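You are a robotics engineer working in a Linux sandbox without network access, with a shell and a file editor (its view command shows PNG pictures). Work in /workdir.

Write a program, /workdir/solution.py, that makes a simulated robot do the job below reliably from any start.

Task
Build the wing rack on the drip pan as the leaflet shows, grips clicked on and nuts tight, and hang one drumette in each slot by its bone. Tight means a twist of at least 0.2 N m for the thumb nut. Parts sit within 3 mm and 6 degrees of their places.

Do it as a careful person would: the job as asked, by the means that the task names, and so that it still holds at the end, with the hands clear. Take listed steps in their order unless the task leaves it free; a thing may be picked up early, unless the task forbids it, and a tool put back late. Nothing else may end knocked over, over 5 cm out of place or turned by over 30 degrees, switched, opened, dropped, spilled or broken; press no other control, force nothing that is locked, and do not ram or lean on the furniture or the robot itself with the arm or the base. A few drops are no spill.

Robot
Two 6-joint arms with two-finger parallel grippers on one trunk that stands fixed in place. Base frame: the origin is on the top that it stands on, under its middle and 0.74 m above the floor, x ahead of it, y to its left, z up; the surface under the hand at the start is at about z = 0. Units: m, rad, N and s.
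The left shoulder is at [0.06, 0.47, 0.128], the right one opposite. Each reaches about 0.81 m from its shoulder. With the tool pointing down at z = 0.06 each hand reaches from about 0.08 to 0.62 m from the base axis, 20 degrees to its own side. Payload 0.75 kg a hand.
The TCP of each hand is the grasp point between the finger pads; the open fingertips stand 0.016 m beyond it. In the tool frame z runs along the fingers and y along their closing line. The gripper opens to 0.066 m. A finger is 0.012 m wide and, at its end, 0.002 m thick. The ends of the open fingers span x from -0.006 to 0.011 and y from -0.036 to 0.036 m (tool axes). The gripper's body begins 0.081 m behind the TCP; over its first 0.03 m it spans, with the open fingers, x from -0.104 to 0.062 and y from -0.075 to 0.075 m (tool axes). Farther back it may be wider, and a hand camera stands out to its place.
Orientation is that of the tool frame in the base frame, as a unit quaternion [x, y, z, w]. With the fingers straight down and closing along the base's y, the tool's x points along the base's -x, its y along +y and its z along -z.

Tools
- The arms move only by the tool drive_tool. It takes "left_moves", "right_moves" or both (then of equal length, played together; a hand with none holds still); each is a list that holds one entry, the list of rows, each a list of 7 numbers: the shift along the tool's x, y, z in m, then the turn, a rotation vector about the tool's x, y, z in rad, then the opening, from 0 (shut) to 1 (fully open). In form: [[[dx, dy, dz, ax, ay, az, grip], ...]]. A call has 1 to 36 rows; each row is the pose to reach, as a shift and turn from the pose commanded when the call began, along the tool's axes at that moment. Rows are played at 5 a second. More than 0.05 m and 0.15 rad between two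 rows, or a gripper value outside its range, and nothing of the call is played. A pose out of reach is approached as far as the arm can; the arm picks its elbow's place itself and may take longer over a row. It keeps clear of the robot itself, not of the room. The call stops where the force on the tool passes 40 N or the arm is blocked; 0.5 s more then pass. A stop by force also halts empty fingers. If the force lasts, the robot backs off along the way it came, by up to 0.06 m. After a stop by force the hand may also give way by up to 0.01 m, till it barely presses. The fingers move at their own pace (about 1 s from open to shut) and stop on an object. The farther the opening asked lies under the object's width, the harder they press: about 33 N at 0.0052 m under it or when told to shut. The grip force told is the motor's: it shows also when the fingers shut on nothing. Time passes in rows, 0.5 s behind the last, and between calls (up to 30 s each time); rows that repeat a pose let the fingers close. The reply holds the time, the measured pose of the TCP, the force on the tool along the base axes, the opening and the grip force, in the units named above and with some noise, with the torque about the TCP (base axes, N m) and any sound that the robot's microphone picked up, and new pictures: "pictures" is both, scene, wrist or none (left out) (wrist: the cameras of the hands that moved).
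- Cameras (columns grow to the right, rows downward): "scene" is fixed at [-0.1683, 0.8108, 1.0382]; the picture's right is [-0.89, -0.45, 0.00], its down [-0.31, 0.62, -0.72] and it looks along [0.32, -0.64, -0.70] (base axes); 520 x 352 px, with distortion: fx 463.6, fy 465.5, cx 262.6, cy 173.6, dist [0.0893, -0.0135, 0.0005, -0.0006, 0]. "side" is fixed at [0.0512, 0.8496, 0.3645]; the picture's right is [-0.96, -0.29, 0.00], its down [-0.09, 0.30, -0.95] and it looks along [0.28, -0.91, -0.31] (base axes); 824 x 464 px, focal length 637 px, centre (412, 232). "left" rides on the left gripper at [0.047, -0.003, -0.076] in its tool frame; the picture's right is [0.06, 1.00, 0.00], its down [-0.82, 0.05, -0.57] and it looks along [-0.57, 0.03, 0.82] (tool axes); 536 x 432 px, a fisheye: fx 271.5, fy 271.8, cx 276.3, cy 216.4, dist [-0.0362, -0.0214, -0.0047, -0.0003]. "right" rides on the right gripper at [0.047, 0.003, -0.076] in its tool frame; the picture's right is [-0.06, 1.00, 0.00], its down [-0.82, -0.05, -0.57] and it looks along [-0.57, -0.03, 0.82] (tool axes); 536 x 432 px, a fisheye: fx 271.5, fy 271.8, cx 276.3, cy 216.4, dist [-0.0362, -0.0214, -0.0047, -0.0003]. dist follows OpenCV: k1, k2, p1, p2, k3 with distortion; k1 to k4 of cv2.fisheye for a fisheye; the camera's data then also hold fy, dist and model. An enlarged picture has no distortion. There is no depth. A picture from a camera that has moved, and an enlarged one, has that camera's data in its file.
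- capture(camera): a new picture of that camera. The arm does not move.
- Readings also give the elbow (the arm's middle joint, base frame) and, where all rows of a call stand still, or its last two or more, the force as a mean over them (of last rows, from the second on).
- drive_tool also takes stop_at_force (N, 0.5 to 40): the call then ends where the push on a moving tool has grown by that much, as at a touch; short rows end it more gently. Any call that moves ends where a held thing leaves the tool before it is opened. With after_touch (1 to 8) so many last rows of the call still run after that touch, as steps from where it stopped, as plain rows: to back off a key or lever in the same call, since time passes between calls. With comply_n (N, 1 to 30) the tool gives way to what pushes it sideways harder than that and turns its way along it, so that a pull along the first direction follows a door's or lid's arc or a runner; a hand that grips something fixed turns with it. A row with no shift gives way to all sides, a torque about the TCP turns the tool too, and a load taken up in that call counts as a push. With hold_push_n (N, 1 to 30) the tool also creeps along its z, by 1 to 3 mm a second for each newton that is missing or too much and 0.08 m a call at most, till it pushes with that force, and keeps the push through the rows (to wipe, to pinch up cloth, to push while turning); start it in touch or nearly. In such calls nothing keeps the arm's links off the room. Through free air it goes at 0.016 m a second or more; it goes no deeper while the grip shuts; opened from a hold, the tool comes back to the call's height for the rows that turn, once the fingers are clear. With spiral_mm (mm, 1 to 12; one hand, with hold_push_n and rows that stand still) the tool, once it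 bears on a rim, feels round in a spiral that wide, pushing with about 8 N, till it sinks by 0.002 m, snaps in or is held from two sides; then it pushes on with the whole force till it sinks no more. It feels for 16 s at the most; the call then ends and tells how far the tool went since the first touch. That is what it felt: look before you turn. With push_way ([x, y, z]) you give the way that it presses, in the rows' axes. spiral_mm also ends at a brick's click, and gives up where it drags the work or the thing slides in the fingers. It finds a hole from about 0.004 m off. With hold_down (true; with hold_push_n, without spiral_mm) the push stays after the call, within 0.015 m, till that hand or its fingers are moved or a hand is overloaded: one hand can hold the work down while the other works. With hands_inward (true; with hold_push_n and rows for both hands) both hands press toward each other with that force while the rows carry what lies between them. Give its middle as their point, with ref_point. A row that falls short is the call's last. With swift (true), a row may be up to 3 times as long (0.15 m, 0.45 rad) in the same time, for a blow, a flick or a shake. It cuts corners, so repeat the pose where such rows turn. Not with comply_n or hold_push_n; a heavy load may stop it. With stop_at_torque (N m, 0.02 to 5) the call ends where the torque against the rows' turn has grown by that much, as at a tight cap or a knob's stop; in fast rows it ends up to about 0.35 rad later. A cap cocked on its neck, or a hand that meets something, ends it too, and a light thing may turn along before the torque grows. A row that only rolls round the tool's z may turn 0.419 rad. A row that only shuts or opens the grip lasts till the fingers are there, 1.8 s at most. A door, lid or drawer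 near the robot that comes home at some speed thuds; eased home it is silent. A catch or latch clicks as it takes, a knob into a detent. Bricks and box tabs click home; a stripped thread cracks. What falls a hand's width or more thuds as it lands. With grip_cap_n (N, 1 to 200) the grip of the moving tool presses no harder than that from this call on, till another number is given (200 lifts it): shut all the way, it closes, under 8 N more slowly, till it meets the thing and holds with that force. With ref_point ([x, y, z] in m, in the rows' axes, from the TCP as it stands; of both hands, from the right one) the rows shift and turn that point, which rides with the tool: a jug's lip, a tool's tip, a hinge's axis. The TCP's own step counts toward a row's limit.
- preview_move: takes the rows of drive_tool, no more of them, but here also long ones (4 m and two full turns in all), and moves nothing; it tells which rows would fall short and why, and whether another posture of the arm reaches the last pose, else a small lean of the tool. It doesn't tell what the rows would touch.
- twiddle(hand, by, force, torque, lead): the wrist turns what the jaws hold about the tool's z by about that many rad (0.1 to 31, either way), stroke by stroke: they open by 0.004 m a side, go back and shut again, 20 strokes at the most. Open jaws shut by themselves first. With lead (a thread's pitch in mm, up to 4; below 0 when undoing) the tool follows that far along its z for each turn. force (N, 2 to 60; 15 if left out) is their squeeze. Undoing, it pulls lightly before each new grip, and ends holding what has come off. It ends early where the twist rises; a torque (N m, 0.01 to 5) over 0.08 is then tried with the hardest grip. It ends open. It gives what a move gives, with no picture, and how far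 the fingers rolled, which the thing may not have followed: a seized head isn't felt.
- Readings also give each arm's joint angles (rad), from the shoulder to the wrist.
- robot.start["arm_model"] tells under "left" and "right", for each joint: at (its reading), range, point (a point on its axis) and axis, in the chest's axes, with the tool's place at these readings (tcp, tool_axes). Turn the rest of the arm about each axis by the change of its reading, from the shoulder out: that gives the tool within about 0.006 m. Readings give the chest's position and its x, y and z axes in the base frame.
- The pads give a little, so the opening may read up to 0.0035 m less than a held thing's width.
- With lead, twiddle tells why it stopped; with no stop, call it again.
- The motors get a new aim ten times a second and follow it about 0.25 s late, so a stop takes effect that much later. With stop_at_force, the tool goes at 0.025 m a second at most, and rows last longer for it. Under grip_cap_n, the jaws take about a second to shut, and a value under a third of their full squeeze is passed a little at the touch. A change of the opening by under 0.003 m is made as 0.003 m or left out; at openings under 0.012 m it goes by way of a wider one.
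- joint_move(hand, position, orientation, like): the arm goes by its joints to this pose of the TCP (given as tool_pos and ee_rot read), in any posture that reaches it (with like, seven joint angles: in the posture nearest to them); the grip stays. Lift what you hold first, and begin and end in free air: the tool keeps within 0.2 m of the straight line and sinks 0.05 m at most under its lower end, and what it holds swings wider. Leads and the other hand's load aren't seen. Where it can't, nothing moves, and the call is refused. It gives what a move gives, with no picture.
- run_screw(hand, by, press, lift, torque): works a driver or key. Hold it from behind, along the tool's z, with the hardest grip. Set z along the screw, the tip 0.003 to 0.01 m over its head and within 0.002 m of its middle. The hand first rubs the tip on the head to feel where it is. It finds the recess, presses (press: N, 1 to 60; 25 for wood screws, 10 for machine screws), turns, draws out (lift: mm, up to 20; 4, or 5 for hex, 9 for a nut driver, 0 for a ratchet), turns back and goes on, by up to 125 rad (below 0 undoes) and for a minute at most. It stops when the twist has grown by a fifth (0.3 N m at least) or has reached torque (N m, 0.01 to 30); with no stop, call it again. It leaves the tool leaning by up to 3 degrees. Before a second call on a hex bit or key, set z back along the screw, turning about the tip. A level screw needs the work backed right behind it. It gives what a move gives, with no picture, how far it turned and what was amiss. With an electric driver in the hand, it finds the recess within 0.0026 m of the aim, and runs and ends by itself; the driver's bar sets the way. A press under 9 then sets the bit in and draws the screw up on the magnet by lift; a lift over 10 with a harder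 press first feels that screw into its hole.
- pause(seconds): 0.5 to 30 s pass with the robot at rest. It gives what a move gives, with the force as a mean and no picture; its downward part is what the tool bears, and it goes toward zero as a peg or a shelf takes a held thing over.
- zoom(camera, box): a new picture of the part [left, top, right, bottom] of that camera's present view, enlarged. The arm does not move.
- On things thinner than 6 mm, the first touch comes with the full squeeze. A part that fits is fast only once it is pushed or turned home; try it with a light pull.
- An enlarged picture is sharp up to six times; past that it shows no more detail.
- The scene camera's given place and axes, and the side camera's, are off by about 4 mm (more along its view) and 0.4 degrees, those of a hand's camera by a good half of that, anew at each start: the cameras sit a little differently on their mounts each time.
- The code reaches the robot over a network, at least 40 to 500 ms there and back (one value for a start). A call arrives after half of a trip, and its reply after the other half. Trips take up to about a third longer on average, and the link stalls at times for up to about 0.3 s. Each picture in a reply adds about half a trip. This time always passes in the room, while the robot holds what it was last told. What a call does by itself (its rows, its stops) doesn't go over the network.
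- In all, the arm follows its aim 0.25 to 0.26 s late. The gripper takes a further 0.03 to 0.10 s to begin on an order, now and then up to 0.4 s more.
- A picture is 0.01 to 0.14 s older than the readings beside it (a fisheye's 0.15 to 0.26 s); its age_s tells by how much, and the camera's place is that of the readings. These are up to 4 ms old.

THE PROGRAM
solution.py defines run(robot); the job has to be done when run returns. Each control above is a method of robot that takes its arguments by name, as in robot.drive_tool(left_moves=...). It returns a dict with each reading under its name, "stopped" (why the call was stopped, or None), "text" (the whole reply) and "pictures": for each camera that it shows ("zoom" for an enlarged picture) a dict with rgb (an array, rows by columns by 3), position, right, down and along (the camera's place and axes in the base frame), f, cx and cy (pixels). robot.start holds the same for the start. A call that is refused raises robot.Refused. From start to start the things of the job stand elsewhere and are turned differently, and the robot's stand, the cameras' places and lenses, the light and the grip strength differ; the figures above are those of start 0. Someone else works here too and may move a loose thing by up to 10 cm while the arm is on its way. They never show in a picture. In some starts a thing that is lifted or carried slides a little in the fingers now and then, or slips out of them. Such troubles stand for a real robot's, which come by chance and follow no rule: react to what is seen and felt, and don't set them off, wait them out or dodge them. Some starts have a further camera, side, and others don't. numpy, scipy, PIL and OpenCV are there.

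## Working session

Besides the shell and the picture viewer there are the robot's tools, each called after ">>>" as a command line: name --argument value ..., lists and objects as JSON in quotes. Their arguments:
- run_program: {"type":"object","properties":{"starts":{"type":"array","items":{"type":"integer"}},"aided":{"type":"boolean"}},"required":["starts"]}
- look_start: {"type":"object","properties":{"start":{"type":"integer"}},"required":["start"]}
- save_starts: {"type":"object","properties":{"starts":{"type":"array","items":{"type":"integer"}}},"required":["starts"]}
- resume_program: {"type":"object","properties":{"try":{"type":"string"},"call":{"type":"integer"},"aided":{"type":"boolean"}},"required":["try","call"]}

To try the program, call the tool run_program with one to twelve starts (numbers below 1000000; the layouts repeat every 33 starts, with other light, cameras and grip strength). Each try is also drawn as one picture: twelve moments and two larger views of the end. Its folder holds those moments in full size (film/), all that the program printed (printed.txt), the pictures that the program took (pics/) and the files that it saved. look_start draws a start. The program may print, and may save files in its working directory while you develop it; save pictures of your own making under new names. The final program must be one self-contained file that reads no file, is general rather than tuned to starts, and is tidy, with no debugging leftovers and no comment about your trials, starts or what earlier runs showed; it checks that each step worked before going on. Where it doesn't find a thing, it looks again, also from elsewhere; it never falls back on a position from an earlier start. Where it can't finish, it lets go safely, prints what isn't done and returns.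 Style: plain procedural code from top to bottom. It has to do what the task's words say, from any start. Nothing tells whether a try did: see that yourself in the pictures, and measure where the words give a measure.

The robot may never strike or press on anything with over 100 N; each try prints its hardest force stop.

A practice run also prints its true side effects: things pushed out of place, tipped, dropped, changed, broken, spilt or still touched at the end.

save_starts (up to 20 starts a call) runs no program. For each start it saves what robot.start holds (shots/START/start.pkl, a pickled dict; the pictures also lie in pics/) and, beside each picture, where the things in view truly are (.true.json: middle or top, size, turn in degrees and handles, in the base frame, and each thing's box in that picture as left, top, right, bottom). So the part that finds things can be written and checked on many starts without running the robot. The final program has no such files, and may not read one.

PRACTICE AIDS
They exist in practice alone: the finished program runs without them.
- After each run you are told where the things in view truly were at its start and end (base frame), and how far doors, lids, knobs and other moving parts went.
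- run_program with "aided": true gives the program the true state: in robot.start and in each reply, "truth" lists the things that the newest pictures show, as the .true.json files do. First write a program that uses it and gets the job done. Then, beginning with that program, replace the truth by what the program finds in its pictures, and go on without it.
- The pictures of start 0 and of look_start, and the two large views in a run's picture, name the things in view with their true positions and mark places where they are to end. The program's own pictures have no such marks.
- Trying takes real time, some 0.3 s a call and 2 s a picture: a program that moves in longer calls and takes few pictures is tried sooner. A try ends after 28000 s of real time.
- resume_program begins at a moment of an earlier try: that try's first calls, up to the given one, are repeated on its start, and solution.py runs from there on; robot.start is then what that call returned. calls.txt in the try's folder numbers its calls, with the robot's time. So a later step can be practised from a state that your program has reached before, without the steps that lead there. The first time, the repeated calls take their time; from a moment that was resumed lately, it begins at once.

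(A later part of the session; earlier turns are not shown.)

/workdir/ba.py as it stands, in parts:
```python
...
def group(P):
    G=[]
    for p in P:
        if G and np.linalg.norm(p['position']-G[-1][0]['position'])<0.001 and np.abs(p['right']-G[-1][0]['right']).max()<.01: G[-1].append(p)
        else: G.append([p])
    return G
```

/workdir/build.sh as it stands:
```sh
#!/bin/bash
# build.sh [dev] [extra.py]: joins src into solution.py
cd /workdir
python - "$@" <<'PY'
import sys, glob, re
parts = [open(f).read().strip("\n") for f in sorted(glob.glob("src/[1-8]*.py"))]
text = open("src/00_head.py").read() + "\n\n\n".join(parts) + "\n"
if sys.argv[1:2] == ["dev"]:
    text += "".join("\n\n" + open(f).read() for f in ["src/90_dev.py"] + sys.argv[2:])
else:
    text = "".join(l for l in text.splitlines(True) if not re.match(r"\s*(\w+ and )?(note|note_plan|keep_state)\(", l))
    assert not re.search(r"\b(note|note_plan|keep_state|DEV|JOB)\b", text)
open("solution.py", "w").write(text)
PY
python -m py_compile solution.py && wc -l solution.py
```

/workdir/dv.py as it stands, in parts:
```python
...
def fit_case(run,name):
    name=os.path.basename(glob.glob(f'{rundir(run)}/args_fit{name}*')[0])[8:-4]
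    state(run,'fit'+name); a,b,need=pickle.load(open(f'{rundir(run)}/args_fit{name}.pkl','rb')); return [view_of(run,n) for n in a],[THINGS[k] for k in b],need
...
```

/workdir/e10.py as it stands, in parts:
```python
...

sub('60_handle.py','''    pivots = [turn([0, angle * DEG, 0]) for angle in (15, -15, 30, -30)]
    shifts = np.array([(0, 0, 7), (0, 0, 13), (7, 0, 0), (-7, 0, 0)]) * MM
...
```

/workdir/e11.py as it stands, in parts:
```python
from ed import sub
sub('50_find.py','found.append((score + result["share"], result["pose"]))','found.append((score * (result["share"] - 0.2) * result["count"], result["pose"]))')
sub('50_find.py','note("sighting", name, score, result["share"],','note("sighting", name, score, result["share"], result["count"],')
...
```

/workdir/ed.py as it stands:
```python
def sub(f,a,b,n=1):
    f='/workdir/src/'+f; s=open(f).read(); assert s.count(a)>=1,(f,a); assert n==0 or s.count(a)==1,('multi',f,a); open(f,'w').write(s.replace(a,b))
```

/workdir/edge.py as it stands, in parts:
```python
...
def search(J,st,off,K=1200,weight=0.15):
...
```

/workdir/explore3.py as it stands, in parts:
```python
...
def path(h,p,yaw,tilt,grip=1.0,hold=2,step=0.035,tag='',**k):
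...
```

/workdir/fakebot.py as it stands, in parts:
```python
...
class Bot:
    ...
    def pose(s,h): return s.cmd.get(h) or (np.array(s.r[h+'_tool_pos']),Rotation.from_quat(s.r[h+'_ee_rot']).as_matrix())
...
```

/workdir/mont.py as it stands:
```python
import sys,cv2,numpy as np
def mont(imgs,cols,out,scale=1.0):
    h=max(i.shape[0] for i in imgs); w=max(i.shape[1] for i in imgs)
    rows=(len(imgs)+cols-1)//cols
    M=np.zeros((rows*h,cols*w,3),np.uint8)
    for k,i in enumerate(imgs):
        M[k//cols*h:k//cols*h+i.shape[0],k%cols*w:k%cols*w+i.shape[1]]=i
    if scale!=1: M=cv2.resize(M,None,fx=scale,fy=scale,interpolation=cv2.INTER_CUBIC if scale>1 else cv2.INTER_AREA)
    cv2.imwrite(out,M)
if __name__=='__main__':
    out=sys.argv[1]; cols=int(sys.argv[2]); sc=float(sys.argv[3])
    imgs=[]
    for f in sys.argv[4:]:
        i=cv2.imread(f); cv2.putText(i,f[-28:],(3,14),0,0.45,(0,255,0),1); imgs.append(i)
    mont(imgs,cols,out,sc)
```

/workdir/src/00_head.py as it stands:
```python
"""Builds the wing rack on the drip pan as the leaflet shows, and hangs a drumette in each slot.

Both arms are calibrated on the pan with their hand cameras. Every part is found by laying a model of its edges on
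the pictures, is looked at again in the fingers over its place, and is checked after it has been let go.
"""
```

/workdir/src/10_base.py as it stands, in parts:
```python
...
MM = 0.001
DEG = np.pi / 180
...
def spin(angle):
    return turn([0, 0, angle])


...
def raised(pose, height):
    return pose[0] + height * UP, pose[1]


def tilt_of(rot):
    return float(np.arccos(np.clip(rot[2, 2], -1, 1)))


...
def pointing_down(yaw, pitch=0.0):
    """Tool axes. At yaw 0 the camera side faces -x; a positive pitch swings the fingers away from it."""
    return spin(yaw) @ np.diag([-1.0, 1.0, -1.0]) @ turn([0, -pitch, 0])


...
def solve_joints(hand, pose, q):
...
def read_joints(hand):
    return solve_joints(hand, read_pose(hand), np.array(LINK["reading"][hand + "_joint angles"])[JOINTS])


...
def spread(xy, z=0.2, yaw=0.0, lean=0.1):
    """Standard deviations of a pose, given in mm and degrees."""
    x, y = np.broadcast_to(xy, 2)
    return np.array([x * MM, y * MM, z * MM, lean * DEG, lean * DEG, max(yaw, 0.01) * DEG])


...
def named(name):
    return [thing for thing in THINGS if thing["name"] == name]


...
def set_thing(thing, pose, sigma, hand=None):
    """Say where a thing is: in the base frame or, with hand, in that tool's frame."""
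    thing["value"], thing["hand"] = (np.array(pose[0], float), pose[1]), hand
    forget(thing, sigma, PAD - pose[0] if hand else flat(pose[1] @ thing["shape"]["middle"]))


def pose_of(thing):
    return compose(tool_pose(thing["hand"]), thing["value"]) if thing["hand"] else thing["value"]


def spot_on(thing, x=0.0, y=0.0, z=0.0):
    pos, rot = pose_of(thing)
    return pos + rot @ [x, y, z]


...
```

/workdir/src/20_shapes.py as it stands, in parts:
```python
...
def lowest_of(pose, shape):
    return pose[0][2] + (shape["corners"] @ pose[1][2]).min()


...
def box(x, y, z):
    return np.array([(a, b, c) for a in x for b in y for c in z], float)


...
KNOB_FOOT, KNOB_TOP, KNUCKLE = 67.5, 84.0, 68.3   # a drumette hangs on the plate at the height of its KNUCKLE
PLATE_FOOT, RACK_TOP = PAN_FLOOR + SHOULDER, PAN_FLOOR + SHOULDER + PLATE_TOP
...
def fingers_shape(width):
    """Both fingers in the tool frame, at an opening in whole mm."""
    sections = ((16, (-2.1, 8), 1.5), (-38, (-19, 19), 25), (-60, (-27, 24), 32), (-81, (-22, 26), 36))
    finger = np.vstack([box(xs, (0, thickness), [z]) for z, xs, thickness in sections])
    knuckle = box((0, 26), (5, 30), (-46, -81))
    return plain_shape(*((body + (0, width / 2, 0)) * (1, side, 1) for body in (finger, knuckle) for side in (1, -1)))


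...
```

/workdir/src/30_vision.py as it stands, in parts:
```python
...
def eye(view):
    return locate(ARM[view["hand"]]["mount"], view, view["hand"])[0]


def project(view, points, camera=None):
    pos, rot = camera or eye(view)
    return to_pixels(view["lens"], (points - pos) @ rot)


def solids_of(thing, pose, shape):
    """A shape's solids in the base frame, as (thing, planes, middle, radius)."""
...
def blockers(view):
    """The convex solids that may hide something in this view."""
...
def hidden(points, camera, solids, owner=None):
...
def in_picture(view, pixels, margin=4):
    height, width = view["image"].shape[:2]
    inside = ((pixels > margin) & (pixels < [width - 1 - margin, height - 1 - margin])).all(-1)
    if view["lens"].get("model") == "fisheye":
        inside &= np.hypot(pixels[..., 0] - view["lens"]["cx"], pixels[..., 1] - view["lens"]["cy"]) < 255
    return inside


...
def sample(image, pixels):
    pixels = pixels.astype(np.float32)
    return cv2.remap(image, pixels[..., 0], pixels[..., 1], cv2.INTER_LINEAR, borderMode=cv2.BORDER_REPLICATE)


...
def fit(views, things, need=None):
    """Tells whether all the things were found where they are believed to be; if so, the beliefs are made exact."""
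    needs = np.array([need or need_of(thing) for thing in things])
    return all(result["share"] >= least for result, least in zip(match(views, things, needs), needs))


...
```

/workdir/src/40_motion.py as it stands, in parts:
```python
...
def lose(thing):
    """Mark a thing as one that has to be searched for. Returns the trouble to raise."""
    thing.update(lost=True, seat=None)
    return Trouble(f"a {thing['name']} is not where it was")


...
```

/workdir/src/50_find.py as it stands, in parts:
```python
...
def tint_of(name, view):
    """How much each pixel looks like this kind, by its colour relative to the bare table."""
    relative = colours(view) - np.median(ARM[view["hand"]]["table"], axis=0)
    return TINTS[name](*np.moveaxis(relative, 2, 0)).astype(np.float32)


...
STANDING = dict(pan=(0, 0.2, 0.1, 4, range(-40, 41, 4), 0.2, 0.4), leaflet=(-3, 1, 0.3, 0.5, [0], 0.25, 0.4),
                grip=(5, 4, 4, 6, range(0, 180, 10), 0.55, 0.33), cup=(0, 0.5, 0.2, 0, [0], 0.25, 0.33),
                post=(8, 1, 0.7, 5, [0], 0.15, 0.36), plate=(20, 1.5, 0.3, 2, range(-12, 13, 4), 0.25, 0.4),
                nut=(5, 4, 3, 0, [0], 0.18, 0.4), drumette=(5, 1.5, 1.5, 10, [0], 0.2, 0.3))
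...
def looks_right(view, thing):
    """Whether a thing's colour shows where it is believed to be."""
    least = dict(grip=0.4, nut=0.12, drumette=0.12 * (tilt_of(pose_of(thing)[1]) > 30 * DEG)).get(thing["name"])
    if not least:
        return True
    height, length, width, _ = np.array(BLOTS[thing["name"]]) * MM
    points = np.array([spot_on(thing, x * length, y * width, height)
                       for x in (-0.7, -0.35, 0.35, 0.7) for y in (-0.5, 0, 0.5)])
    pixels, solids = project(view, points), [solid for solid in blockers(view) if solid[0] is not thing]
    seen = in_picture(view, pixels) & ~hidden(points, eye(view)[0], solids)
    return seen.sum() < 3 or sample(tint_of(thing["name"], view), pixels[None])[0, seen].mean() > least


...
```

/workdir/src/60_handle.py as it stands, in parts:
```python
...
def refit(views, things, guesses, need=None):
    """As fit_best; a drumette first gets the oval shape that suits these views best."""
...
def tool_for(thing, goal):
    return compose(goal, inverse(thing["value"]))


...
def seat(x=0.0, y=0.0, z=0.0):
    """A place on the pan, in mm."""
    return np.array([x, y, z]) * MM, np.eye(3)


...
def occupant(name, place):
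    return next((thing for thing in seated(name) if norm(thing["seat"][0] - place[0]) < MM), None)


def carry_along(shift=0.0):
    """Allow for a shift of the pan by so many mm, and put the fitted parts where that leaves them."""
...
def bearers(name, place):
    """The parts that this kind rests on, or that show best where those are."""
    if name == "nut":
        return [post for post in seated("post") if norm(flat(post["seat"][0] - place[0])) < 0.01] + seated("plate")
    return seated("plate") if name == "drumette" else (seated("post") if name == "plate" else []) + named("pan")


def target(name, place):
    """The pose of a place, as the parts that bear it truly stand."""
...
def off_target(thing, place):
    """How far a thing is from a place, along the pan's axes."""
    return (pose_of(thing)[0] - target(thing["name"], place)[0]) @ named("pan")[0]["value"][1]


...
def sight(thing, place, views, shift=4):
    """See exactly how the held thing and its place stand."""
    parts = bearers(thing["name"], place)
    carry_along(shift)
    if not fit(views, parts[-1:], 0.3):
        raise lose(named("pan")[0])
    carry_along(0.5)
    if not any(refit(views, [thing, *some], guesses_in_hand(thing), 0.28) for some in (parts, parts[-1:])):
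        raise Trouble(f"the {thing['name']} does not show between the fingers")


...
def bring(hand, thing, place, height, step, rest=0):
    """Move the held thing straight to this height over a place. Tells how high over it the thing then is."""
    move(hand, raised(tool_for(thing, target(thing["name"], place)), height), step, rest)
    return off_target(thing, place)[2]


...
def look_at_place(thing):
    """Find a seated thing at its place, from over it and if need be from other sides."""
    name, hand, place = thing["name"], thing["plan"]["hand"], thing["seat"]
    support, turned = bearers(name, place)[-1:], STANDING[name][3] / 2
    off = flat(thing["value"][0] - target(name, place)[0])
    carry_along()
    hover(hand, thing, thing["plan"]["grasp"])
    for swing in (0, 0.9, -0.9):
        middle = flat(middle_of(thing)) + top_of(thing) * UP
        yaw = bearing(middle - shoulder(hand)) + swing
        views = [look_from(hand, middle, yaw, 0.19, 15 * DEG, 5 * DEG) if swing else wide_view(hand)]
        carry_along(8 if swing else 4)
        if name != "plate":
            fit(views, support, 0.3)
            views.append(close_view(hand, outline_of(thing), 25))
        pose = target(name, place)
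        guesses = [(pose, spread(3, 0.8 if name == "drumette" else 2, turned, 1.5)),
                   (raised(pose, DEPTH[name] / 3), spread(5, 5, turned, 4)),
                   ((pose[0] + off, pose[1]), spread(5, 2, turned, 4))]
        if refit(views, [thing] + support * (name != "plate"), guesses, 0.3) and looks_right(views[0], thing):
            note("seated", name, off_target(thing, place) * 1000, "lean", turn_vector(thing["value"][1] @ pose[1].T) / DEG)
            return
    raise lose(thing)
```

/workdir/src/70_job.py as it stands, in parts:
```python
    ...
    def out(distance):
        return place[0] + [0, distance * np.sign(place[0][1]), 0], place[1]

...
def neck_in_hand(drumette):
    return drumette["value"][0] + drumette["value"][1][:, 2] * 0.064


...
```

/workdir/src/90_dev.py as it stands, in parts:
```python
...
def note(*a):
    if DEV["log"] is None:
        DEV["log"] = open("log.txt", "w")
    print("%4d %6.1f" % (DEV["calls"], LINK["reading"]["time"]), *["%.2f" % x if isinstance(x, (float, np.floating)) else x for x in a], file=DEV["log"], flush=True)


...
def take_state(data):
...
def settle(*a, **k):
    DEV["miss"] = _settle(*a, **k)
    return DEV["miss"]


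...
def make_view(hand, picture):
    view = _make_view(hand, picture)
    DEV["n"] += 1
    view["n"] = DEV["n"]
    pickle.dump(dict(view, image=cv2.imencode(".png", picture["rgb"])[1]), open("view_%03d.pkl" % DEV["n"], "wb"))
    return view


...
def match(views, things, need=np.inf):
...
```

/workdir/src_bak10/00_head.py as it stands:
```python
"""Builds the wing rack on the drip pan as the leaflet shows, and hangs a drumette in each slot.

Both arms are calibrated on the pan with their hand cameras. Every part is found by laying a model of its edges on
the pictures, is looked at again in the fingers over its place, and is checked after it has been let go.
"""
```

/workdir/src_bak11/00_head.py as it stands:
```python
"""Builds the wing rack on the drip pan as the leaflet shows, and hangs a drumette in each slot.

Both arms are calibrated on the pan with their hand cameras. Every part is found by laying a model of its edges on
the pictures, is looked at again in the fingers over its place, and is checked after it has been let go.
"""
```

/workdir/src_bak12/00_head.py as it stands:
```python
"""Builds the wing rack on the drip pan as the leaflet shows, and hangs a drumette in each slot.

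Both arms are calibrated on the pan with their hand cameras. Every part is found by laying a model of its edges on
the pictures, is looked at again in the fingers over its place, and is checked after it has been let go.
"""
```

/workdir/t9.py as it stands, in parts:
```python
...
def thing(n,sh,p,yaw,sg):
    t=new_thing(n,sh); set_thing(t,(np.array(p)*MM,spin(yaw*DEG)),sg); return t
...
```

```bash
cd /workdir && python - <<'E'
import glob,re,numpy as np
rows=[]
for f in sorted(glob.glob('runs/04[378]*/log.txt')):
    for l in open(f):
        if 'hang down' in l:
            rows.append((f[5:17],l.split()[0],float(re.search(r'room (\S+)',l).group(1))))
r=np.array([x[2] for x in rows]); print(len(r),r.mean(),r.std(),np.percentile(r,[0,1,5,25,50,75,95,99,100]))
print([x for x in rows if x[2]<-6.5])
z=[];F=[]
for f in sorted(glob.glob('runs/04[378]*/log.txt')):
    for l in open(f):
        if 'hang in' in l:
            a,b=re.findall(r'\[(.*?)\]',l); z.append([float(x) for x in a.split()]); F.append([float(x) for x in b.split(',')])
z=np.array(z);print(z.mean(0),z.std(0),z.min(0),z.max(0)); F=np.array(F); print(F.mean(0),F.std(0),F.min(0),F.max(0))
E
sed -n 64,125p src/70_job.py
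```

```text
338 -3.6910355029585795 1.620559602351929 [-10.39    -6.7182  -5.933   -4.6075  -3.83    -2.855   -1.3225   1.725
   4.67  ]
[('043_start240', '578', -6.57), ('043_start249', '708', -6.63), ('047_start255', '685', -6.9), ('048_start259', '840', -6.77), ('048_start264', '537', -10.39), ('048_start265', '718', -6.93)]
[-0.07278107  0.0352071  10.13668639] [1.03853217 1.38229617 1.33696323] [-3.6 -4.6  2.4] [ 2.8  4.6 14.3]
[-1.3852071  -0.30680473 -1.34053254] [0.92721195 4.14935453 0.51445008] [-3.8 -6.9 -2.8] [1.  6.2 0.3]

def hang(hand, drumette, place):
    """Slide the bone into its slot from the side."""
    def out(distance):
        return place[0] + [0, distance * np.sign(place[0][1]), 0], place[1]

    take_aim(hand, drumette, out(0.05), 0.07)
    for _ in range(2):
        bring(hand, drumette, out(0.05), 0.01, 0.015)
        bring(hand, drumette, out(0.028), 0.01, 0.01)
        settle(hand, 1.2 * MM, 2.5 * MM, neck_in_hand(drumette))
        if slide_home(hand, drumette, place, 0.01):
            return
    bring(hand, drumette, out(0.05), 0.01, 0.01)
    raise Trouble("the bone does not go into its slot")


def neck_in_hand(drumette):
    return drumette["value"][0] + drumette["value"][1][:, 2] * 0.064


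def slide_home(hand, drumette, place, lift):
    """Slide the bone to its slot's end and lower the knuckle as far as the fingers allow. Tells whether it is in."""
    bring(hand, drumette, place, lift, 0.006, rest=1)
    sight(drumette, place, [wide_view(hand), close_view(hand, outline_of(drumette, low=0.03), 40)], shift=2)
    note("hang in", off_target(drumette, place) * 1000, LINK["reading"][hand + "_ft_force"])
    if norm(off_target(drumette, place)[:2]) > 0.008:
        return False
    goal = target("drumette", place)
    room = lowest_of(tool_for(drumette, goal), fingers_shape(29)) - goal[0][2] - KNUCKLE * MM
    bring(hand, drumette, place, max(0.0015 - room, 0.001), 0.004)
    settle(hand, 1.0 * MM, 2 * MM, neck_in_hand(drumette))
    note("hang down", off_target(drumette, place) * 1000, "room", room * 1000, LINK["reading"][hand + "_ft_force"])
    return True


def push_deeper(drumette):
    """Take a drumette that hangs short of its place by the top of its knuckle, and slide it home."""
    hand, grasp = drumette["plan"]["hand"], drumette["plan"]["grasp"]
    hover(hand, drumette, grasp)
    seize(hand, drumette, dict(grasp, pose=raised(grasp["pose"], 0.007)))
    rise(hand, 0.004, 0.003)
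    drumette["pushes"] += 1
    slide_home(hand, drumette, drumette["seat"], 0.004)
    let_go(hand)


def from_outside(pose):
    """The fingers close along the rack, and the hand's camera is on the side away from it."""
    return (pose[1][:, 0] @ named("pan")[0]["value"][1][:, 1]) * np.sign(on_pan(pose[0])[1]) > 0.75


# per kind: how it is fitted, which tool poses suit that, and how high over its place it may be seen afterwards
FITTING = dict(grip=(click_on, None, 1.5 * MM),
               cup=(set_in_ring, None, 2.5 * MM),
               post=(plug_in, None, 2.5 * MM),
               plate=(lay_on_posts, None, 2.5 * MM),
               nut=(start_on_stud, lambda pose: pose[1][0, 0] < -0.8, THREAD + 3 * MM),
               drumette=(hang, from_outside, 4 * MM))


# ---------------------------------------------------------------- the steps of the leaflet
```

```bash
cd /workdir && cat lg.sh; ./lg.sh 048_start264 515 560 | cut -c1-230; grep -n "TROUBLE\|STEP" runs/048_start264/log.txt | cut -c1-160 | sed -n 9,26p
```

```text
#!/bin/bash
# lg.sh run from to [width]: compact log
awk -v a=$2 -v b=$3 '$1+0>=a && $1+0<=b && $1 ~ /^[0-9]+$/' runs/$1*/log.txt | grep -v -e " state " -e " either " -e " stroke " -e "None stops so far" | sed -e 's/  */ /g' -e 's/\[ /[/g' -e 's/ \]/]/g' -e "s/'//g" | cut -c1-${4:-170}
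 517 900.7 best drumette 0 of 2 first 0.54 24 top [(0, 0.54, 24), (1, 0.54, 20)]
 517 900.7 fit 089_100 drumette 0.54 d[0.6 1. 1.2] r[0.3 -0.6 5.] 
 526 911.2 take drumette miss [-0.4 0.1 0.9] width 16.40 force 28.90 moved [-0.1 0. -2.]
 530 917.8 fit 091_101 plate 0.55 d[0.7 -1. 0.8] r[0.2 0.1 -0.7] 
 530 917.8 best drumette 1 of 2 first 0.26 1 top [(1, 0.42, 17), (0, 0.26, 1)]
 530 917.8 fit 091_102 drumette 0.44 d[0.3 -0.4 0.2] r[0.6 0.7 -0.6] plate 0.56 d[-0. -0.1 0.7] r[0.2 0. -0.1] 
 536 925.6 fit 093_103 plate 0.64 d[-0. 0.3 0.7] r[0.2 0.1 0.] 
 536 925.6 best drumette 0 of 2 first 0.57 31 top [(0, 0.57, 31), (1, 0.57, 26)]
 536 925.6 fit 093_104 drumette 0.57 d[0.2 -0.1 -0.2] r[-0.1 0.1 0.1] plate 0.64 d[-0. 0.1 0.6] r[0.2 0.1 0.] 
 536 925.6 hang in [1. -0.1 11.3] [-3.0, 4.6, -1.4]
 537 927.1 hang down [0.9 -0.4 11.7] room -10.39 [-1.4, 3.1, -0.7]
 541 931.7 fit 094_105 plate 0.65 d[-0.5 -0.2 0.3] r[0. 0.1 0.3] 
 542 931.7 best drumette 0 of 2 first 0.53 34 top [(0, 0.53, 34), (1, 0.51, 28)]
 542 931.7 fit 095_106 drumette 0.53 d[0.3 1.5 -0.5] r[0.5 0.3 -2.4] plate 0.62 d[0.1 0.1 0.3] r[0.1 0.1 -0.1] 
 542 931.7 seated drumette [0.2 1.5 -0.7] lean [0.5 0.3 -2.4]
 542 931.7 STEP left drumette 2
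 542 931.7 plan drumette left cost 0.34 open 38.00 width 18.00 tool [1.4 -0.9 -9.9] [0.9 -1.5 -9.8] from [265.8 312.3 4.8] to [63. 29.7 45.7]
 544 935.9 best drumette 1 of 2 first 0.46 16 top [(1, 0.51, 16), (0, 0.46, 16)]
 544 935.9 fit 096_107 drumette 0.52 d[0.3 -0.4 0.5] r[-0.4 -0.3 2.8] 
 549 943.4 take drumette miss [-0.7 -0.2 0.3] width 16.60 force 28.50 moved [0.7 0.4 -0.9]
 553 950.0 fit 098_108 plate 0.57 d[0.2 -0.7 0.3] r[0.3 0.1 -0.1] 
 553 950.0 best drumette 1 of 2 first 0.44 30 top [(1, 0.49, 32), (0, 0.44, 30)]
 553 950.0 fit 098_109 drumette 0.50 d[-0.2 0. 0.1] r[0.2 -0.2 0.9] plate 0.57 d[0. 0.7 0.5] r[0.1 0.1 0.1] 
 559 957.6 fit 100_110 plate 0.62 d[0.2 0. 0.6] r[0. 0.1 0.1] 
 559 957.6 best drumette 0 of 2 first 0.57 35 top [(0, 0.57, 35), (1, 0.58, 32)]
 559 957.6 fit 100_111 drumette 0.58 d[-0.7 0.4 -0.4] r[-0.3 -0.8 0.2] plate 0.62 d[0.1 -0. 0.5] r[0. 0.1 0.] 
 559 957.6 hang in [0.2 0.6 10.1] [-2.6, 4.7, -1.8]
201: 291  511.0 STEP nut 1
246: 413  719.1 STEP nut 2
286: 514  894.9 STEP left drumette 1
305: 542  931.7 STEP left drumette 2
324: 566  964.9 STEP left drumette 3
331: 574  981.1 TROUBLE the left hand was stopped: stopped in row 16 (left hand): the held thing left the tool; the commanded pose is now the measured one
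354: 611 1033.9 STEP left drumette 4
373: 631 1063.4 STEP left drumette 5
392: 651 1093.5 STEP left drumette 6
434: 711 1222.3 STEP right drumette 1
453: 741 1263.7 STEP right drumette 2
472: 767 1299.1 STEP right drumette 3
491: 789 1330.5 STEP right drumette 4
510: 818 1370.7 STEP right drumette 5
529: 842 1404.7 STEP right drumette 6
548: 870 1442.7 STEP last look at left drumette 1
554: 874 1451.2 STEP last look at left drumette 2
560: 877 1453.9 STEP last look at left drumette 3
```

```bash
cd /workdir && cat > t122.py <<'E'
from dv import *
import re
from multiprocessing import Pool
def meat_points(thing):
    return np.array([spot_on(thing,x*MM,y*MM,z*MM) for x in range(-10,11,4) for y in range(-10,11,4) for z in (8,18,28)])
def score(view,thing):
    points=meat_points(thing); pixels=project(view,points)
    own=solids_of(thing,pose_of(thing),thing['shape'])[1:]
    solids=[s for s in blockers(view) if s[0] is not thing]+own
    seen=in_picture(view,pixels)&~hidden(points,eye(view)[0],solids)
    return seen.sum(), (sample(tint_of('drumette',view),pixels[None])[0,seen].mean() if seen.any() else np.nan)
def job(run):
    L=open(f'runs/{run}/log.txt').read().split('\n'); L=[l for l in L if ' state ' not in l]; out=[]
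    for k,l in enumerate(L):
        if ' seated drumette' in l:
            w=L[k-1].split(); name=w[3]
            views,things,need=fit_case(run,name); d=things[0]; share=float(w[5])
            _match(views,things,need)
            pos=score(views[0],d); neg=(0,np.nan)
            pl=(d['seat'][0]+[-0.042,0,0],d['seat'][1])
            if pl[0][0]>-0.11 and not occupant('drumette',pl):
                d['value']=target('drumette',pl); neg=score(views[0],d)
            out.append((run,name,share,*pos,*neg))
    return out
if __name__=='__main__':
    runs=[os.path.basename(r) for r in sorted(glob.glob('runs/04[78]*'))]
    with Pool(os.cpu_count()) as p: res=sum(p.map(job,runs),[])
    a=np.array([r[2:] for r in res],float); pc=[0,1,5,50,95,100]
    print(len(a)); 
    for n,c in zip('share n tint negn negtint'.split(),a.T): print(n,np.nanpercentile(c,pc))
    print(sorted(res,key=lambda r:r[4])[:6]); print(sorted(res,key=lambda r:r[2])[:6])
    pickle.dump(res,open('/tmp/res.pkl','wb'))
E
nproc; time OMP_NUM_THREADS=1 python t122.py
```

```text
2multiprocessing.pool.RemoteTraceback: 
"""
Traceback (most recent call last):
  File "/workdir/t122.py", line 18, in job
    _match(views,things,need)
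    ^^^^^^
NameError: name '_match' is not defined. Did you mean: 'match'?
"""

The above exception was the direct cause of the following exception:

Traceback (most recent call last):
  File "/workdir/t122.py", line 27, in <module>
    with Pool(os.cpu_count()) as p: res=sum(p.map(job,runs),[])
                                            ~~~~~^^^^^^^^^^
NameError: name '_match' is not defined

real	0m1.112s
user	0m1.080s
sys	0m0.074s
```

```bash
cd /workdir && sed -i 's/_match(views/match(views/' t122.py && time OMP_NUM_THREADS=1 python t122.py
```

```text
458
share [0.44 0.45 0.48 0.55 0.67 0.72]
n [20.  22.  25.  41.5 58.  66. ]
tint [0.38 0.48 0.6  0.79 0.93 1.  ]
negn [ 0.  0.  0.  0. 45. 63.]
negtint [0.   0.   0.   0.   0.19 0.37]
[('047_start258', '095_106', 0.55, np.int64(22), np.float32(0.37764713), np.int64(35), np.float32(0.0)), ('047_start258', '174_185', 0.57, np.int64(24), np.float32(0.40187168), 0, nan), ('047_start252', '184_195', 0.49, np.int64(35), np.float32(0.43120784), 0, nan), ('047_start258', '190_201', 0.64, np.int64(48), np.float32(0.45905164), 0, nan), ('048_start263', '116_121', 0.5, np.int64(23), np.float32(0.47288775), np.int64(47), np.float32(0.0)), ('047_start250', '191_195', 0.53, np.int64(41), np.float32(0.47976297), 0, nan)]
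[('047_start255', '144_151', 0.44, np.int64(37), np.float32(0.62501246), np.int64(58), np.float32(0.0)), ('048_start265', '178_189', 0.44, np.int64(58), np.float32(0.800898), 0, nan), ('047_start253', '095_106', 0.45, np.int64(29), np.float32(0.70920336), np.int64(46), np.float32(0.0)), ('047_start254', '176_187', 0.45, np.int64(31), np.float32(0.89311916), 0, nan), ('047_start255', '102_109', 0.45, np.int64(29), np.float32(0.8045321), np.int64(47), np.float32(0.0)), ('048_start262', '109_120', 0.45, np.int64(36), np.float32(0.8414943), np.int64(17), np.float32(0.0))]
real	0m29.642s
user	0m52.389s
sys	0m1.743s
```

```bash
cd /workdir && cat > t123.py <<'E'
from dv import *
from PIL import Image
from t122 import score
import dv
R='/workdir/runs/049_start274/pics/'
take_state(pickle.load(open('/tmp/s274.pkl','rb'))); DEV['log']=open(os.devnull,'w')
park_q=solve_joints('right',(np.array([0.3,-0.45,0.27]),pointing_down(0)),read_joints('right'))
def view(name,width=0.066,hand='left'):
    p=json.load(open(R+name+'.json')); p['rgb']=np.array(Image.open(R+name+'.png').convert('RGB'))
    v=make_view(hand,p); v['opening'][hand]=width; v['joints']['right']=park_q; return v
pan,plate=named('pan')[0],named('plate')[0]
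plate['seat']=seat(0,0,PLATE_FOOT)
for rep in range(3):
  for sh in (2,8,12,16):
    set_thing(pan,(np.array([.2524,.0483,0]),spin(-.85*DEG)),spread(.5,0.2,.3)); carry_along(sh)
    r=match([view('654_left',.016),view('655_zoom',.016)],[plate])[0]; print('shift',sh,'%.2f'%r['share'],r['pose'][0]*1000)
set_thing(pan,(np.array([.2535,.033,0]),spin(1.2*DEG)),spread(3,0.2,1)); carry_along()
d=named('drumette')[0]; place=seat(-21,29,RACK_TOP-KNUCKLE); d['seat']=place; ims=[]
for a,b in (('663_left','664_zoom'),('673_left','674_zoom'),('683_left','684_zoom'),('693_left','694_zoom'),('705_left','706_zoom'),('716_left','717_zoom'),('756_left','757_zoom')):
  for rep in range(3):
    views=[view(a),view(b)]; carry_along(4); fit(views[:1],[plate],0.3); pose=target('drumette',place)
    guesses=[(pose,spread(3,.8,5,1.5)),(raised(pose,.006),spread(5,5,5,4)),((pose[0]+[0,.014,0],pose[1]),spread(5,2,5,4))]
    ok=refit(views,[d,plate],guesses,0.3); r=match(views,[d,plate])[0]
    print(a,ok,'%.2f'%r['share'],r['count'],off_target(d,place)*1000,score(views[0],d))
E
python t123.py
```

```text
shift 2 0.23 [253.89  48.2  110.61]
shift 8 0.50 [254.73  34.26 110.52]
shift 12 0.51 [254.74  34.19 110.52]
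shift 16 0.50 [254.76  34.16 110.53]
shift 2 0.23 [253.89  48.14 110.57]
shift 8 0.50 [254.75  34.25 110.52]
shift 12 0.50 [254.73  34.18 110.52]
shift 16 0.50 [254.19  34.22 110.61]
shift 2 0.23 [253.8   48.22 110.64]
shift 8 0.50 [254.72  34.26 110.52]
shift 12 0.50 [254.74  34.19 110.52]
shift 16 0.51 [254.71  34.17 110.54]
663_left True 0.33 119 [ 2.06 11.1   1.59] (np.int64(69), np.float32(0.035715118))
663_left True 0.32 118 [ 3.42 11.72  0.92] (np.int64(74), np.float32(0.04999269))
663_left True 0.31 119 [ 2.06 10.71  0.85] (np.int64(66), np.float32(0.051112726))
673_left False 0.22 116 [0. 0. 0.] (np.int64(50), np.float32(0.0))
673_left True 0.32 116 [ 1.24 10.1   2.26] (np.int64(62), np.float32(0.040135972))
673_left False 0.29 114 [0. 0. 0.] (np.int64(50), np.float32(0.0))
683_left True 0.31 122 [ 0.99  5.35 -0.11] (np.int64(49), np.float32(0.00013033519))
683_left False 0.27 120 [0. 0. 0.] (np.int64(49), np.float32(0.0))
683_left True 0.31 122 [ 1.08  5.22 -0.24] (np.int64(49), np.float32(3.5545963e-05))
693_left True 0.29 99 [4.42 2.66 0.14] (np.int64(48), np.float32(0.0))
693_left False 0.34 116 [0. 0. 0.] (np.int64(49), np.float32(0.0))
693_left False 0.34 116 [0. 0. 0.] (np.int64(49), np.float32(0.0))
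705_left True 0.34 118 [ 4.61 12.08  1.76] (np.int64(72), np.float32(0.035850827))
705_left False 0.29 116 [0. 0. 0.] (np.int64(49), np.float32(0.0))
705_left False 0.31 122 [0. 0. 0.] (np.int64(49), np.float32(0.0))
716_left True 0.30 122 [ 1.73  5.6  -0.09] (np.int64(48), np.float32(6.833492e-05))
716_left False 0.22 114 [0. 0. 0.] (np.int64(49), np.float32(0.0))
716_left True 0.30 122 [ 1.75  5.71 -0.01] (np.int64(49), np.float32(9.9454206e-05))
756_left True 0.54 168 [0.54 0.79 0.79] (np.int64(89), np.float32(0.93161696))
756_left True 0.54 168 [0.53 0.79 0.84] (np.int64(89), np.float32(0.9321066))
756_left True 0.54 168 [0.59 0.79 0.78] (np.int64(89), np.float32(0.9310013))
```

```bash
cd /workdir && cat > /tmp/p.py <<'E'
from ed import sub
sub('70_job.py', '''    for _ in range(2):
        bring(hand, drumette, out(0.05), 0.01, 0.015)
        bring(hand, drumette, out(0.028), 0.01, 0.01)
        settle(hand, 1.2 * MM, 2.5 * MM, neck_in_hand(drumette))
        if slide_home(hand, drumette, place, 0.01):
            return
    bring(hand, drumette, out(0.05), 0.01, 0.01)
''', '''    for _ in range(2):
        lift = np.clip(0.0065 - finger_room(drumette, place), 0.01, 0.015)
        bring(hand, drumette, out(0.05), lift, 0.015)
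        bring(hand, drumette, out(0.028), lift, 0.01)
        settle(hand, 1.2 * MM, 2.5 * MM, neck_in_hand(drumette))
        if slide_home(hand, drumette, place, lift):
            return
    bring(hand, drumette, out(0.05), lift, 0.01)
''')
sub('70_job.py', '''def slide_home(hand''', '''def finger_room(drumette, place):
    """How high over the plate the fingertips would be with the knuckle down in this place."""
    goal = target("drumette", place)
    return lowest_of(tool_for(drumette, goal), fingers_shape(29)) - goal[0][2] - KNUCKLE * MM


def slide_home(hand''')
sub('70_job.py', '''    goal = target("drumette", place)
    room = lowest_of(tool_for(drumette, goal), fingers_shape(29)) - goal[0][2] - KNUCKLE * MM
    bring(hand, drumette, place, max(0.0015 - room, 0.001), 0.004)
''', '''    bring(hand, drumette, place, max(0.0015 - finger_room(drumette, place), 0.001), 0.004)
''')
sub('70_job.py', '"room", room * 1000', '"room", finger_room(drumette, place) * 1000')
sub('60_handle.py', '''    carry_along(shift)
    if not fit(views, parts[-1:], 0.3):
        raise lose(named("pan")[0])
''', '''    for doubt, need in ((shift, 0.3), (10, 0.4)):
        carry_along(doubt)
        if fit(views, parts[-1:], need):
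            break
    else:
        raise lose(named("pan")[0])
''')
sub('50_find.py', '''    least = dict(grip=0.4, nut=0.12, drumette=0.12 * (tilt_of(pose_of(thing)[1]) > 30 * DEG)).get(thing["name"])
''', '''    least = dict(grip=0.4, nut=0.12, drumette=0.12).get(thing["name"])
''')
sub('50_find.py', '''    points = np.array([spot_on(thing, x * length, y * width, height)
                       for x in (-0.7, -0.35, 0.35, 0.7) for y in (-0.5, 0, 0.5)])
    pixels, solids = project(view, points), [solid for solid in blockers(view) if solid[0] is not thing]
''', '''    patch = box(np.array([-0.7, -0.35, 0.35, 0.7]) * length, np.array([-0.5, 0, 0.5]) * width, [height])
    solids = [solid for solid in blockers(view) if solid[0] is not thing]
    if thing["name"] == "drumette":   # the colour is the meat's, which the bone may hide
        patch = box(range(-10, 11, 4), range(-10, 11, 4), (8, 18, 28)) * MM
        solids += solids_of(thing, pose_of(thing), thing["shape"])[1:]
    points = np.array([spot_on(thing, *point) for point in patch])
    pixels = project(view, points)
''')
sub('60_handle.py', '''    support, turned = bearers(name, place)[-1:], STANDING[name][3] / 2
''', '''    support, turned, need = bearers(name, place)[-1:], STANDING[name][3] / 2, 0.36 if name == "drumette" else 0.3
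''')
sub('60_handle.py', '''support * (name != "plate"), guesses, 0.3) and''', '''support * (name != "plate"), guesses, need) and''')
E
PYTHONPATH=. python /tmp/p.py && diff -r src src_bak12 | head -120
cat > t124.py <<'E'
from dv import *
from t122 import score
from multiprocessing import Pool
def job(run):
    L=open(f'runs/{run}/log.txt').read().split('\n'); L=[l for l in L if ' state ' not in l]; out=[]
    for k,l in enumerate(L):
        w=l.split()
        if len(w)>5 and w[2]=='fit' and w[4]=='drumette' and 'REJECTED' not in l and 'plate' not in l and int(w[0])>200:
            try: views,things,need=fit_case(run,w[3])
            except Exception as e: continue
            d=things[0]
            if d['hand'] or d['seat'] or len(things)>1: continue
            match(views,things,need)
            out.append((run,w[3],float(w[5]),tilt_of(d['value'][1])/DEG,len(views),max(score(v,d)[1] if score(v,d)[0]>2 else 2 for v in views),any(looks_right(v,d) for v in views)))
    return out
if __name__=='__main__':
    runs=[os.path.basename(r) for r in sorted(glob.glob('runs/04[0-8]*')) if os.path.exists(r+'/log.txt')]
    with Pool(2) as p: res=sum(p.map(job,runs),[])
    up=[r for r in res if r[3]<30]; ly=[r for r in res if r[3]>=30]
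    print(len(up),np.percentile([r[5] for r in up],[0,1,5,50])); print(sorted(up,key=lambda r:r[5])[:6])
    print(len(ly),np.percentile([r[5] for r in ly],[0,1,5,50])); print(sorted(ly,key=lambda r:r[5])[:6])
E
time OMP_NUM_THREADS=1 python t124.py
python - <<'E'
import glob,re,numpy as np
s=[]
for f in sorted(glob.glob('/workdir/runs/04[378]*/log.txt')):
    L=[l for l in open(f) if ' state ' not in l]
    for k,l in enumerate(L):
        if ' seated drumette' in l: s.append((float(L[k-1].split()[5]),float(re.search(r'plate (\S+)',L[k-1]).group(1))))
s=np.array(s); print(len(s),np.percentile(s,[0,1,5,50],axis=0))
E
```

```text
diff -r src/50_find.py src_bak12/50_find.py
255c255
<     least = dict(grip=0.4, nut=0.12, drumette=0.12).get(thing["name"])
---
>     least = dict(grip=0.4, nut=0.12, drumette=0.12 * (tilt_of(pose_of(thing)[1]) > 30 * DEG)).get(thing["name"])
259,265c259,261
<     patch = box(np.array([-0.7, -0.35, 0.35, 0.7]) * length, np.array([-0.5, 0, 0.5]) * width, [height])
<     solids = [solid for solid in blockers(view) if solid[0] is not thing]
<     if thing["name"] == "drumette":   # the colour is the meat's, which the bone may hide
<         patch = box(range(-10, 11, 4), range(-10, 11, 4), (8, 18, 28)) * MM
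<         solids += solids_of(thing, pose_of(thing), thing["shape"])[1:]
<     points = np.array([spot_on(thing, *point) for point in patch])
<     pixels = project(view, points)
---
>     points = np.array([spot_on(thing, x * length, y * width, height)
>                        for x in (-0.7, -0.35, 0.35, 0.7) for y in (-0.5, 0, 0.5)])
>     pixels, solids = project(view, points), [solid for solid in blockers(view) if solid[0] is not thing]
diff -r src/60_handle.py src_bak12/60_handle.py
348,352c348,349
<     for doubt, need in ((shift, 0.3), (10, 0.4)):
<         carry_along(doubt)
<         if fit(views, parts[-1:], need):
<             break
<     else:
---
>     carry_along(shift)
>     if not fit(views, parts[-1:], 0.3):
447c444
<     support, turned, need = bearers(name, place)[-1:], STANDING[name][3] / 2, 0.36 if name == "drumette" else 0.3
---
>     support, turned = bearers(name, place)[-1:], STANDING[name][3] / 2
463c460
<         if refit(views, [thing] + support * (name != "plate"), guesses, need) and looks_right(views[0], thing):
---
>         if refit(views, [thing] + support * (name != "plate"), guesses, 0.3) and looks_right(views[0], thing):
diff -r src/70_job.py src_bak12/70_job.py
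72,74c72,73
<         lift = np.clip(0.0065 - finger_room(drumette, place), 0.01, 0.015)
<         bring(hand, drumette, out(0.05), lift, 0.015)
<         bring(hand, drumette, out(0.028), lift, 0.01)
---
>         bring(hand, drumette, out(0.05), 0.01, 0.015)
>         bring(hand, drumette, out(0.028), 0.01, 0.01)
76c75
<         if slide_home(hand, drumette, place, lift):
---
>         if slide_home(hand, drumette, place, 0.01):
78c77
<     bring(hand, drumette, out(0.05), lift, 0.01)
---
>     bring(hand, drumette, out(0.05), 0.01, 0.01)
86,91d84
< def finger_room(drumette, place):
<     """How high over the plate the fingertips would be with the knuckle down in this place."""
<     goal = target("drumette", place)
<     return lowest_of(tool_for(drumette, goal), fingers_shape(29)) - goal[0][2] - KNUCKLE * MM
< 
< 
99c92,94
<     bring(hand, drumette, place, max(0.0015 - finger_room(drumette, place), 0.001), 0.004)
---
>     goal = target("drumette", place)
>     room = lowest_of(tool_for(drumette, goal), fingers_shape(29)) - goal[0][2] - KNUCKLE * MM
>     bring(hand, drumette, place, max(0.0015 - room, 0.001), 0.004)
101c96
<     note("hang down", off_target(drumette, place) * 1000, "room", finger_room(drumette, place) * 1000, LINK["reading"][hand + "_ft_force"])
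---
>     note("hang down", off_target(drumette, place) * 1000, "room", room * 1000, LINK["reading"][hand + "_ft_force"])
669 [0.12 0.45 0.51 0.71]
[('042_start232', '204_170', 0.35, 0.23570878623325148, 1, np.float32(0.12031592), True), ('043_start241', '189_158', 0.51, 0.42451924901708027, 1, np.float32(0.35488084), True), ('048_start260', '131_142', 0.52, 0.3168947557979793, 1, np.float32(0.36221424), True), ('042_start235', '405_221', 0.5, 0.29809816019675045, 1, np.float32(0.38636684), True), ('042_start235', '382_211', 0.51, 0.08441069860195091, 1, np.float32(0.39014977), True), ('047_start252', '131_142', 0.48, 0.6824581938846277, 1, np.float32(0.4351393), True)]
61 [0.   0.   0.   0.69]
[('042_start232', '160_141', 0.28, 96.02824569626078, 1, np.float32(0.0), False), ('042_start235', '196_142', 0.25, 51.17689350567183, 2, np.float32(0.0), False), ('042_start232', '104_101', 0.23, 96.3930613327881, 2, np.float32(0.0008975342), False), ('042_start235', '208_144', 0.27, 51.639438356056, 2, np.float32(0.004398697), False), ('042_start232', '117_104', 0.24, 96.4453319095754, 2, np.float32(0.015858414), False), ('042_start235', '152_140', 0.31, 106.27144505127187, 2, np.float32(0.047442053), False)]
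674 [[0.41   0.51  ]
 [0.45   0.53  ]
 [0.4765 0.56  ]
 [0.55   0.64  ]]
real	0m30.960s
user	0m51.711s
sys	0m2.435s
```

```bash
cd /workdir && sed -i 's/^    print(len(ly).*/    print(len(ly),[r for r in sorted(ly,key=lambda r:r[5]) if r[5]<0.45])/' t124.py && OMP_NUM_THREADS=1 python t124.py | tail -1 | sed 's/np.float32//g' | cut -c1-1800
grep -n " state " runs/048_start264/log.txt | grep -v "fit\|holding" | sed -n 8,13p; sed -n 512,516p runs/048_start264/calls.txt
cat > z.py <<'E'
_seize, _room, _steps = seize, finger_room, steps
INJ = dict(n=0, lied=False)


def seize(hand, thing, grasp):
    if thing["name"] == "drumette" and not thing["seat"]:
        INJ["n"] += 1
        deep = {1: 6.5, 2: 8, 3: 5, 4: 8, 5: 7}.get(INJ["n"], 0)
        note("INJECT deep", deep)
        grasp = dict(grasp, pose=raised(grasp["pose"], -deep * MM))
    _seize(hand, thing, grasp)


def finger_room(drumette, place):
    if INJ["n"] == 4 and not INJ["lied"]:
        INJ["lied"] = True
        note("INJECT lie")
        return -0.003
    return _room(drumette, place)


def steps():
    return [s for s in _steps() if "right" not in s[0]]
E
./build.sh dev z.py
```

```text
61 [('042_start232', '160_141', 0.28, 96.02824569626078, 1, (0.0), False), ('042_start235', '196_142', 0.25, 51.17689350567183, 2, (0.0), False), ('042_start232', '104_101', 0.23, 96.3930613327881, 2, (0.0008975342), False), ('042_start235', '208_144', 0.27, 51.639438356056, 2, (0.004398697), False), ('042_start232', '117_104', 0.24, 96.4453319095754, 2, (0.015858414), False), ('042_start235', '152_140', 0.31, 106.27144505127187, 2, (0.047442053), False), ('042_start234', '159_161', 0.39, 99.45174733275647, 2, (0.32402167), True), ('048_start264', '129_137', 0.45, 104.90143786125344, 1, (0.37836158), True), ('042_start234',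 '169_167', 0.29, 99.85962710432082, 1, (0.39952773), True), ('043_start245', '136_141', 0.54, 91.55653754118354, 1, (0.4455485), True)]
200: 291  511.0 state plate
245: 413  719.1 state nut_1
285: 514  894.9 state nut_2
304: 542  931.7 state left_drumette_1
323: 566  964.9 state left_drumette_2
353: 611 1033.9 state left_drumette_3
512 892.0 s drive_tool
513 893.0 s drive_tool
514 894.9 s drive_tool
515 898.3 s drive_tool
516 900.7 s drive_tool
2668 solution.py
```

>>> resume_program --try "048_start264" --call 514

```text
start 264: the program ran to its end; ended at 1132 s after 173 calls; force stops 0; side effects: none; picture: runs/051_start264/film.png
truly, at the start (base frame, m): drip pan middle [0.373, -0.04, 0.019], turned -90.0 degrees; steam cup middle [0.094, -0.151, 0.014], turned -116.0 degrees; rack post middle [0.416, -0.235, 0.07], turned -93.0 degrees; rack post middle [0.504, -0.24, 0.07], turned -93.0 degrees; slotted rack plate middle [0.321, 0.145, 0.03], turned -90.0 degrees; glazed drumette middle [0.192, 0.358, 0.047], turned 104.0 degrees; glazed drumette middle [0.207, 0.298, 0.047], turned 171.0 degrees; glazed drumette middle [0.256, 0.374, 0.047], turned -122.0 degrees; glazed drumette middle [0.272, 0.314, 0.047], turned -55.0 degrees; glazed drumette middle [0.321, 0.391, 0.047], turned 12.0 degrees; glazed drumette middle [0.336, 0.331, 0.047], turned 79.0 degrees; glazed drumette middle [0.285, -0.425, 0.047], turned 144.0 degrees; glazed drumette middle [0.309, -0.482, 0.047], turned -149.0 degrees; glazed drumette middle [0.346, -0.4, 0.047], turned -82.0 degrees; glazed drumette middle [0.371, -0.456, 0.047], turned -15.0 degrees; glazed drumette middle [0.407, -0.373, 0.047], turned 52.0 degrees
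truly, at the end (base frame, m): drip pan middle [0.261, -0.063, 0.019], turned -90.0 degrees; steam cup middle [0.261, -0.062, 0.018], turned -147.0 degrees; rack post middle [0.125, -0.063, 0.066], turned -1.0 degrees; rack post middle [0.397, -0.063, 0.066], turned -2.0 degrees; slotted rack plate middle [0.262, -0.062, 0.121], turned -90.0 degrees; glazed drumette middle [0.157, -0.033, 0.088], turned 161.0 degrees; glazed drumette middle [0.283, -0.033, 0.088], turned -120.0 degrees; glazed drumette middle [0.241, -0.033, 0.088], turned 152.0 degrees; glazed drumette middle [0.326, -0.034, 0.088], turned -95.0 degrees; glazed drumette middle [0.198, -0.034, 0.088], turned -85.0 degrees; glazed drumette middle [0.367, -0.033, 0.088], turned 44.0 degrees; glazed drumette middle [0.285, -0.425, 0.047], turned 144.0 degrees; glazed drumette middle [0.309, -0.482, 0.047], turned -149.0 degrees; glazed drumette middle [0.346, -0.4, 0.047], turned -82.0 degrees; glazed drumette middle [0.371, -0.456, 0.047], turned -15.0 degrees; glazed drumette middle [0.407, -0.373, 0.047], turned 52.0 degrees
resuming [('/workdir/runs/048_start264/log.txt', 'nut_2')]
The rack is built and all twelve drumettes hang.
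```

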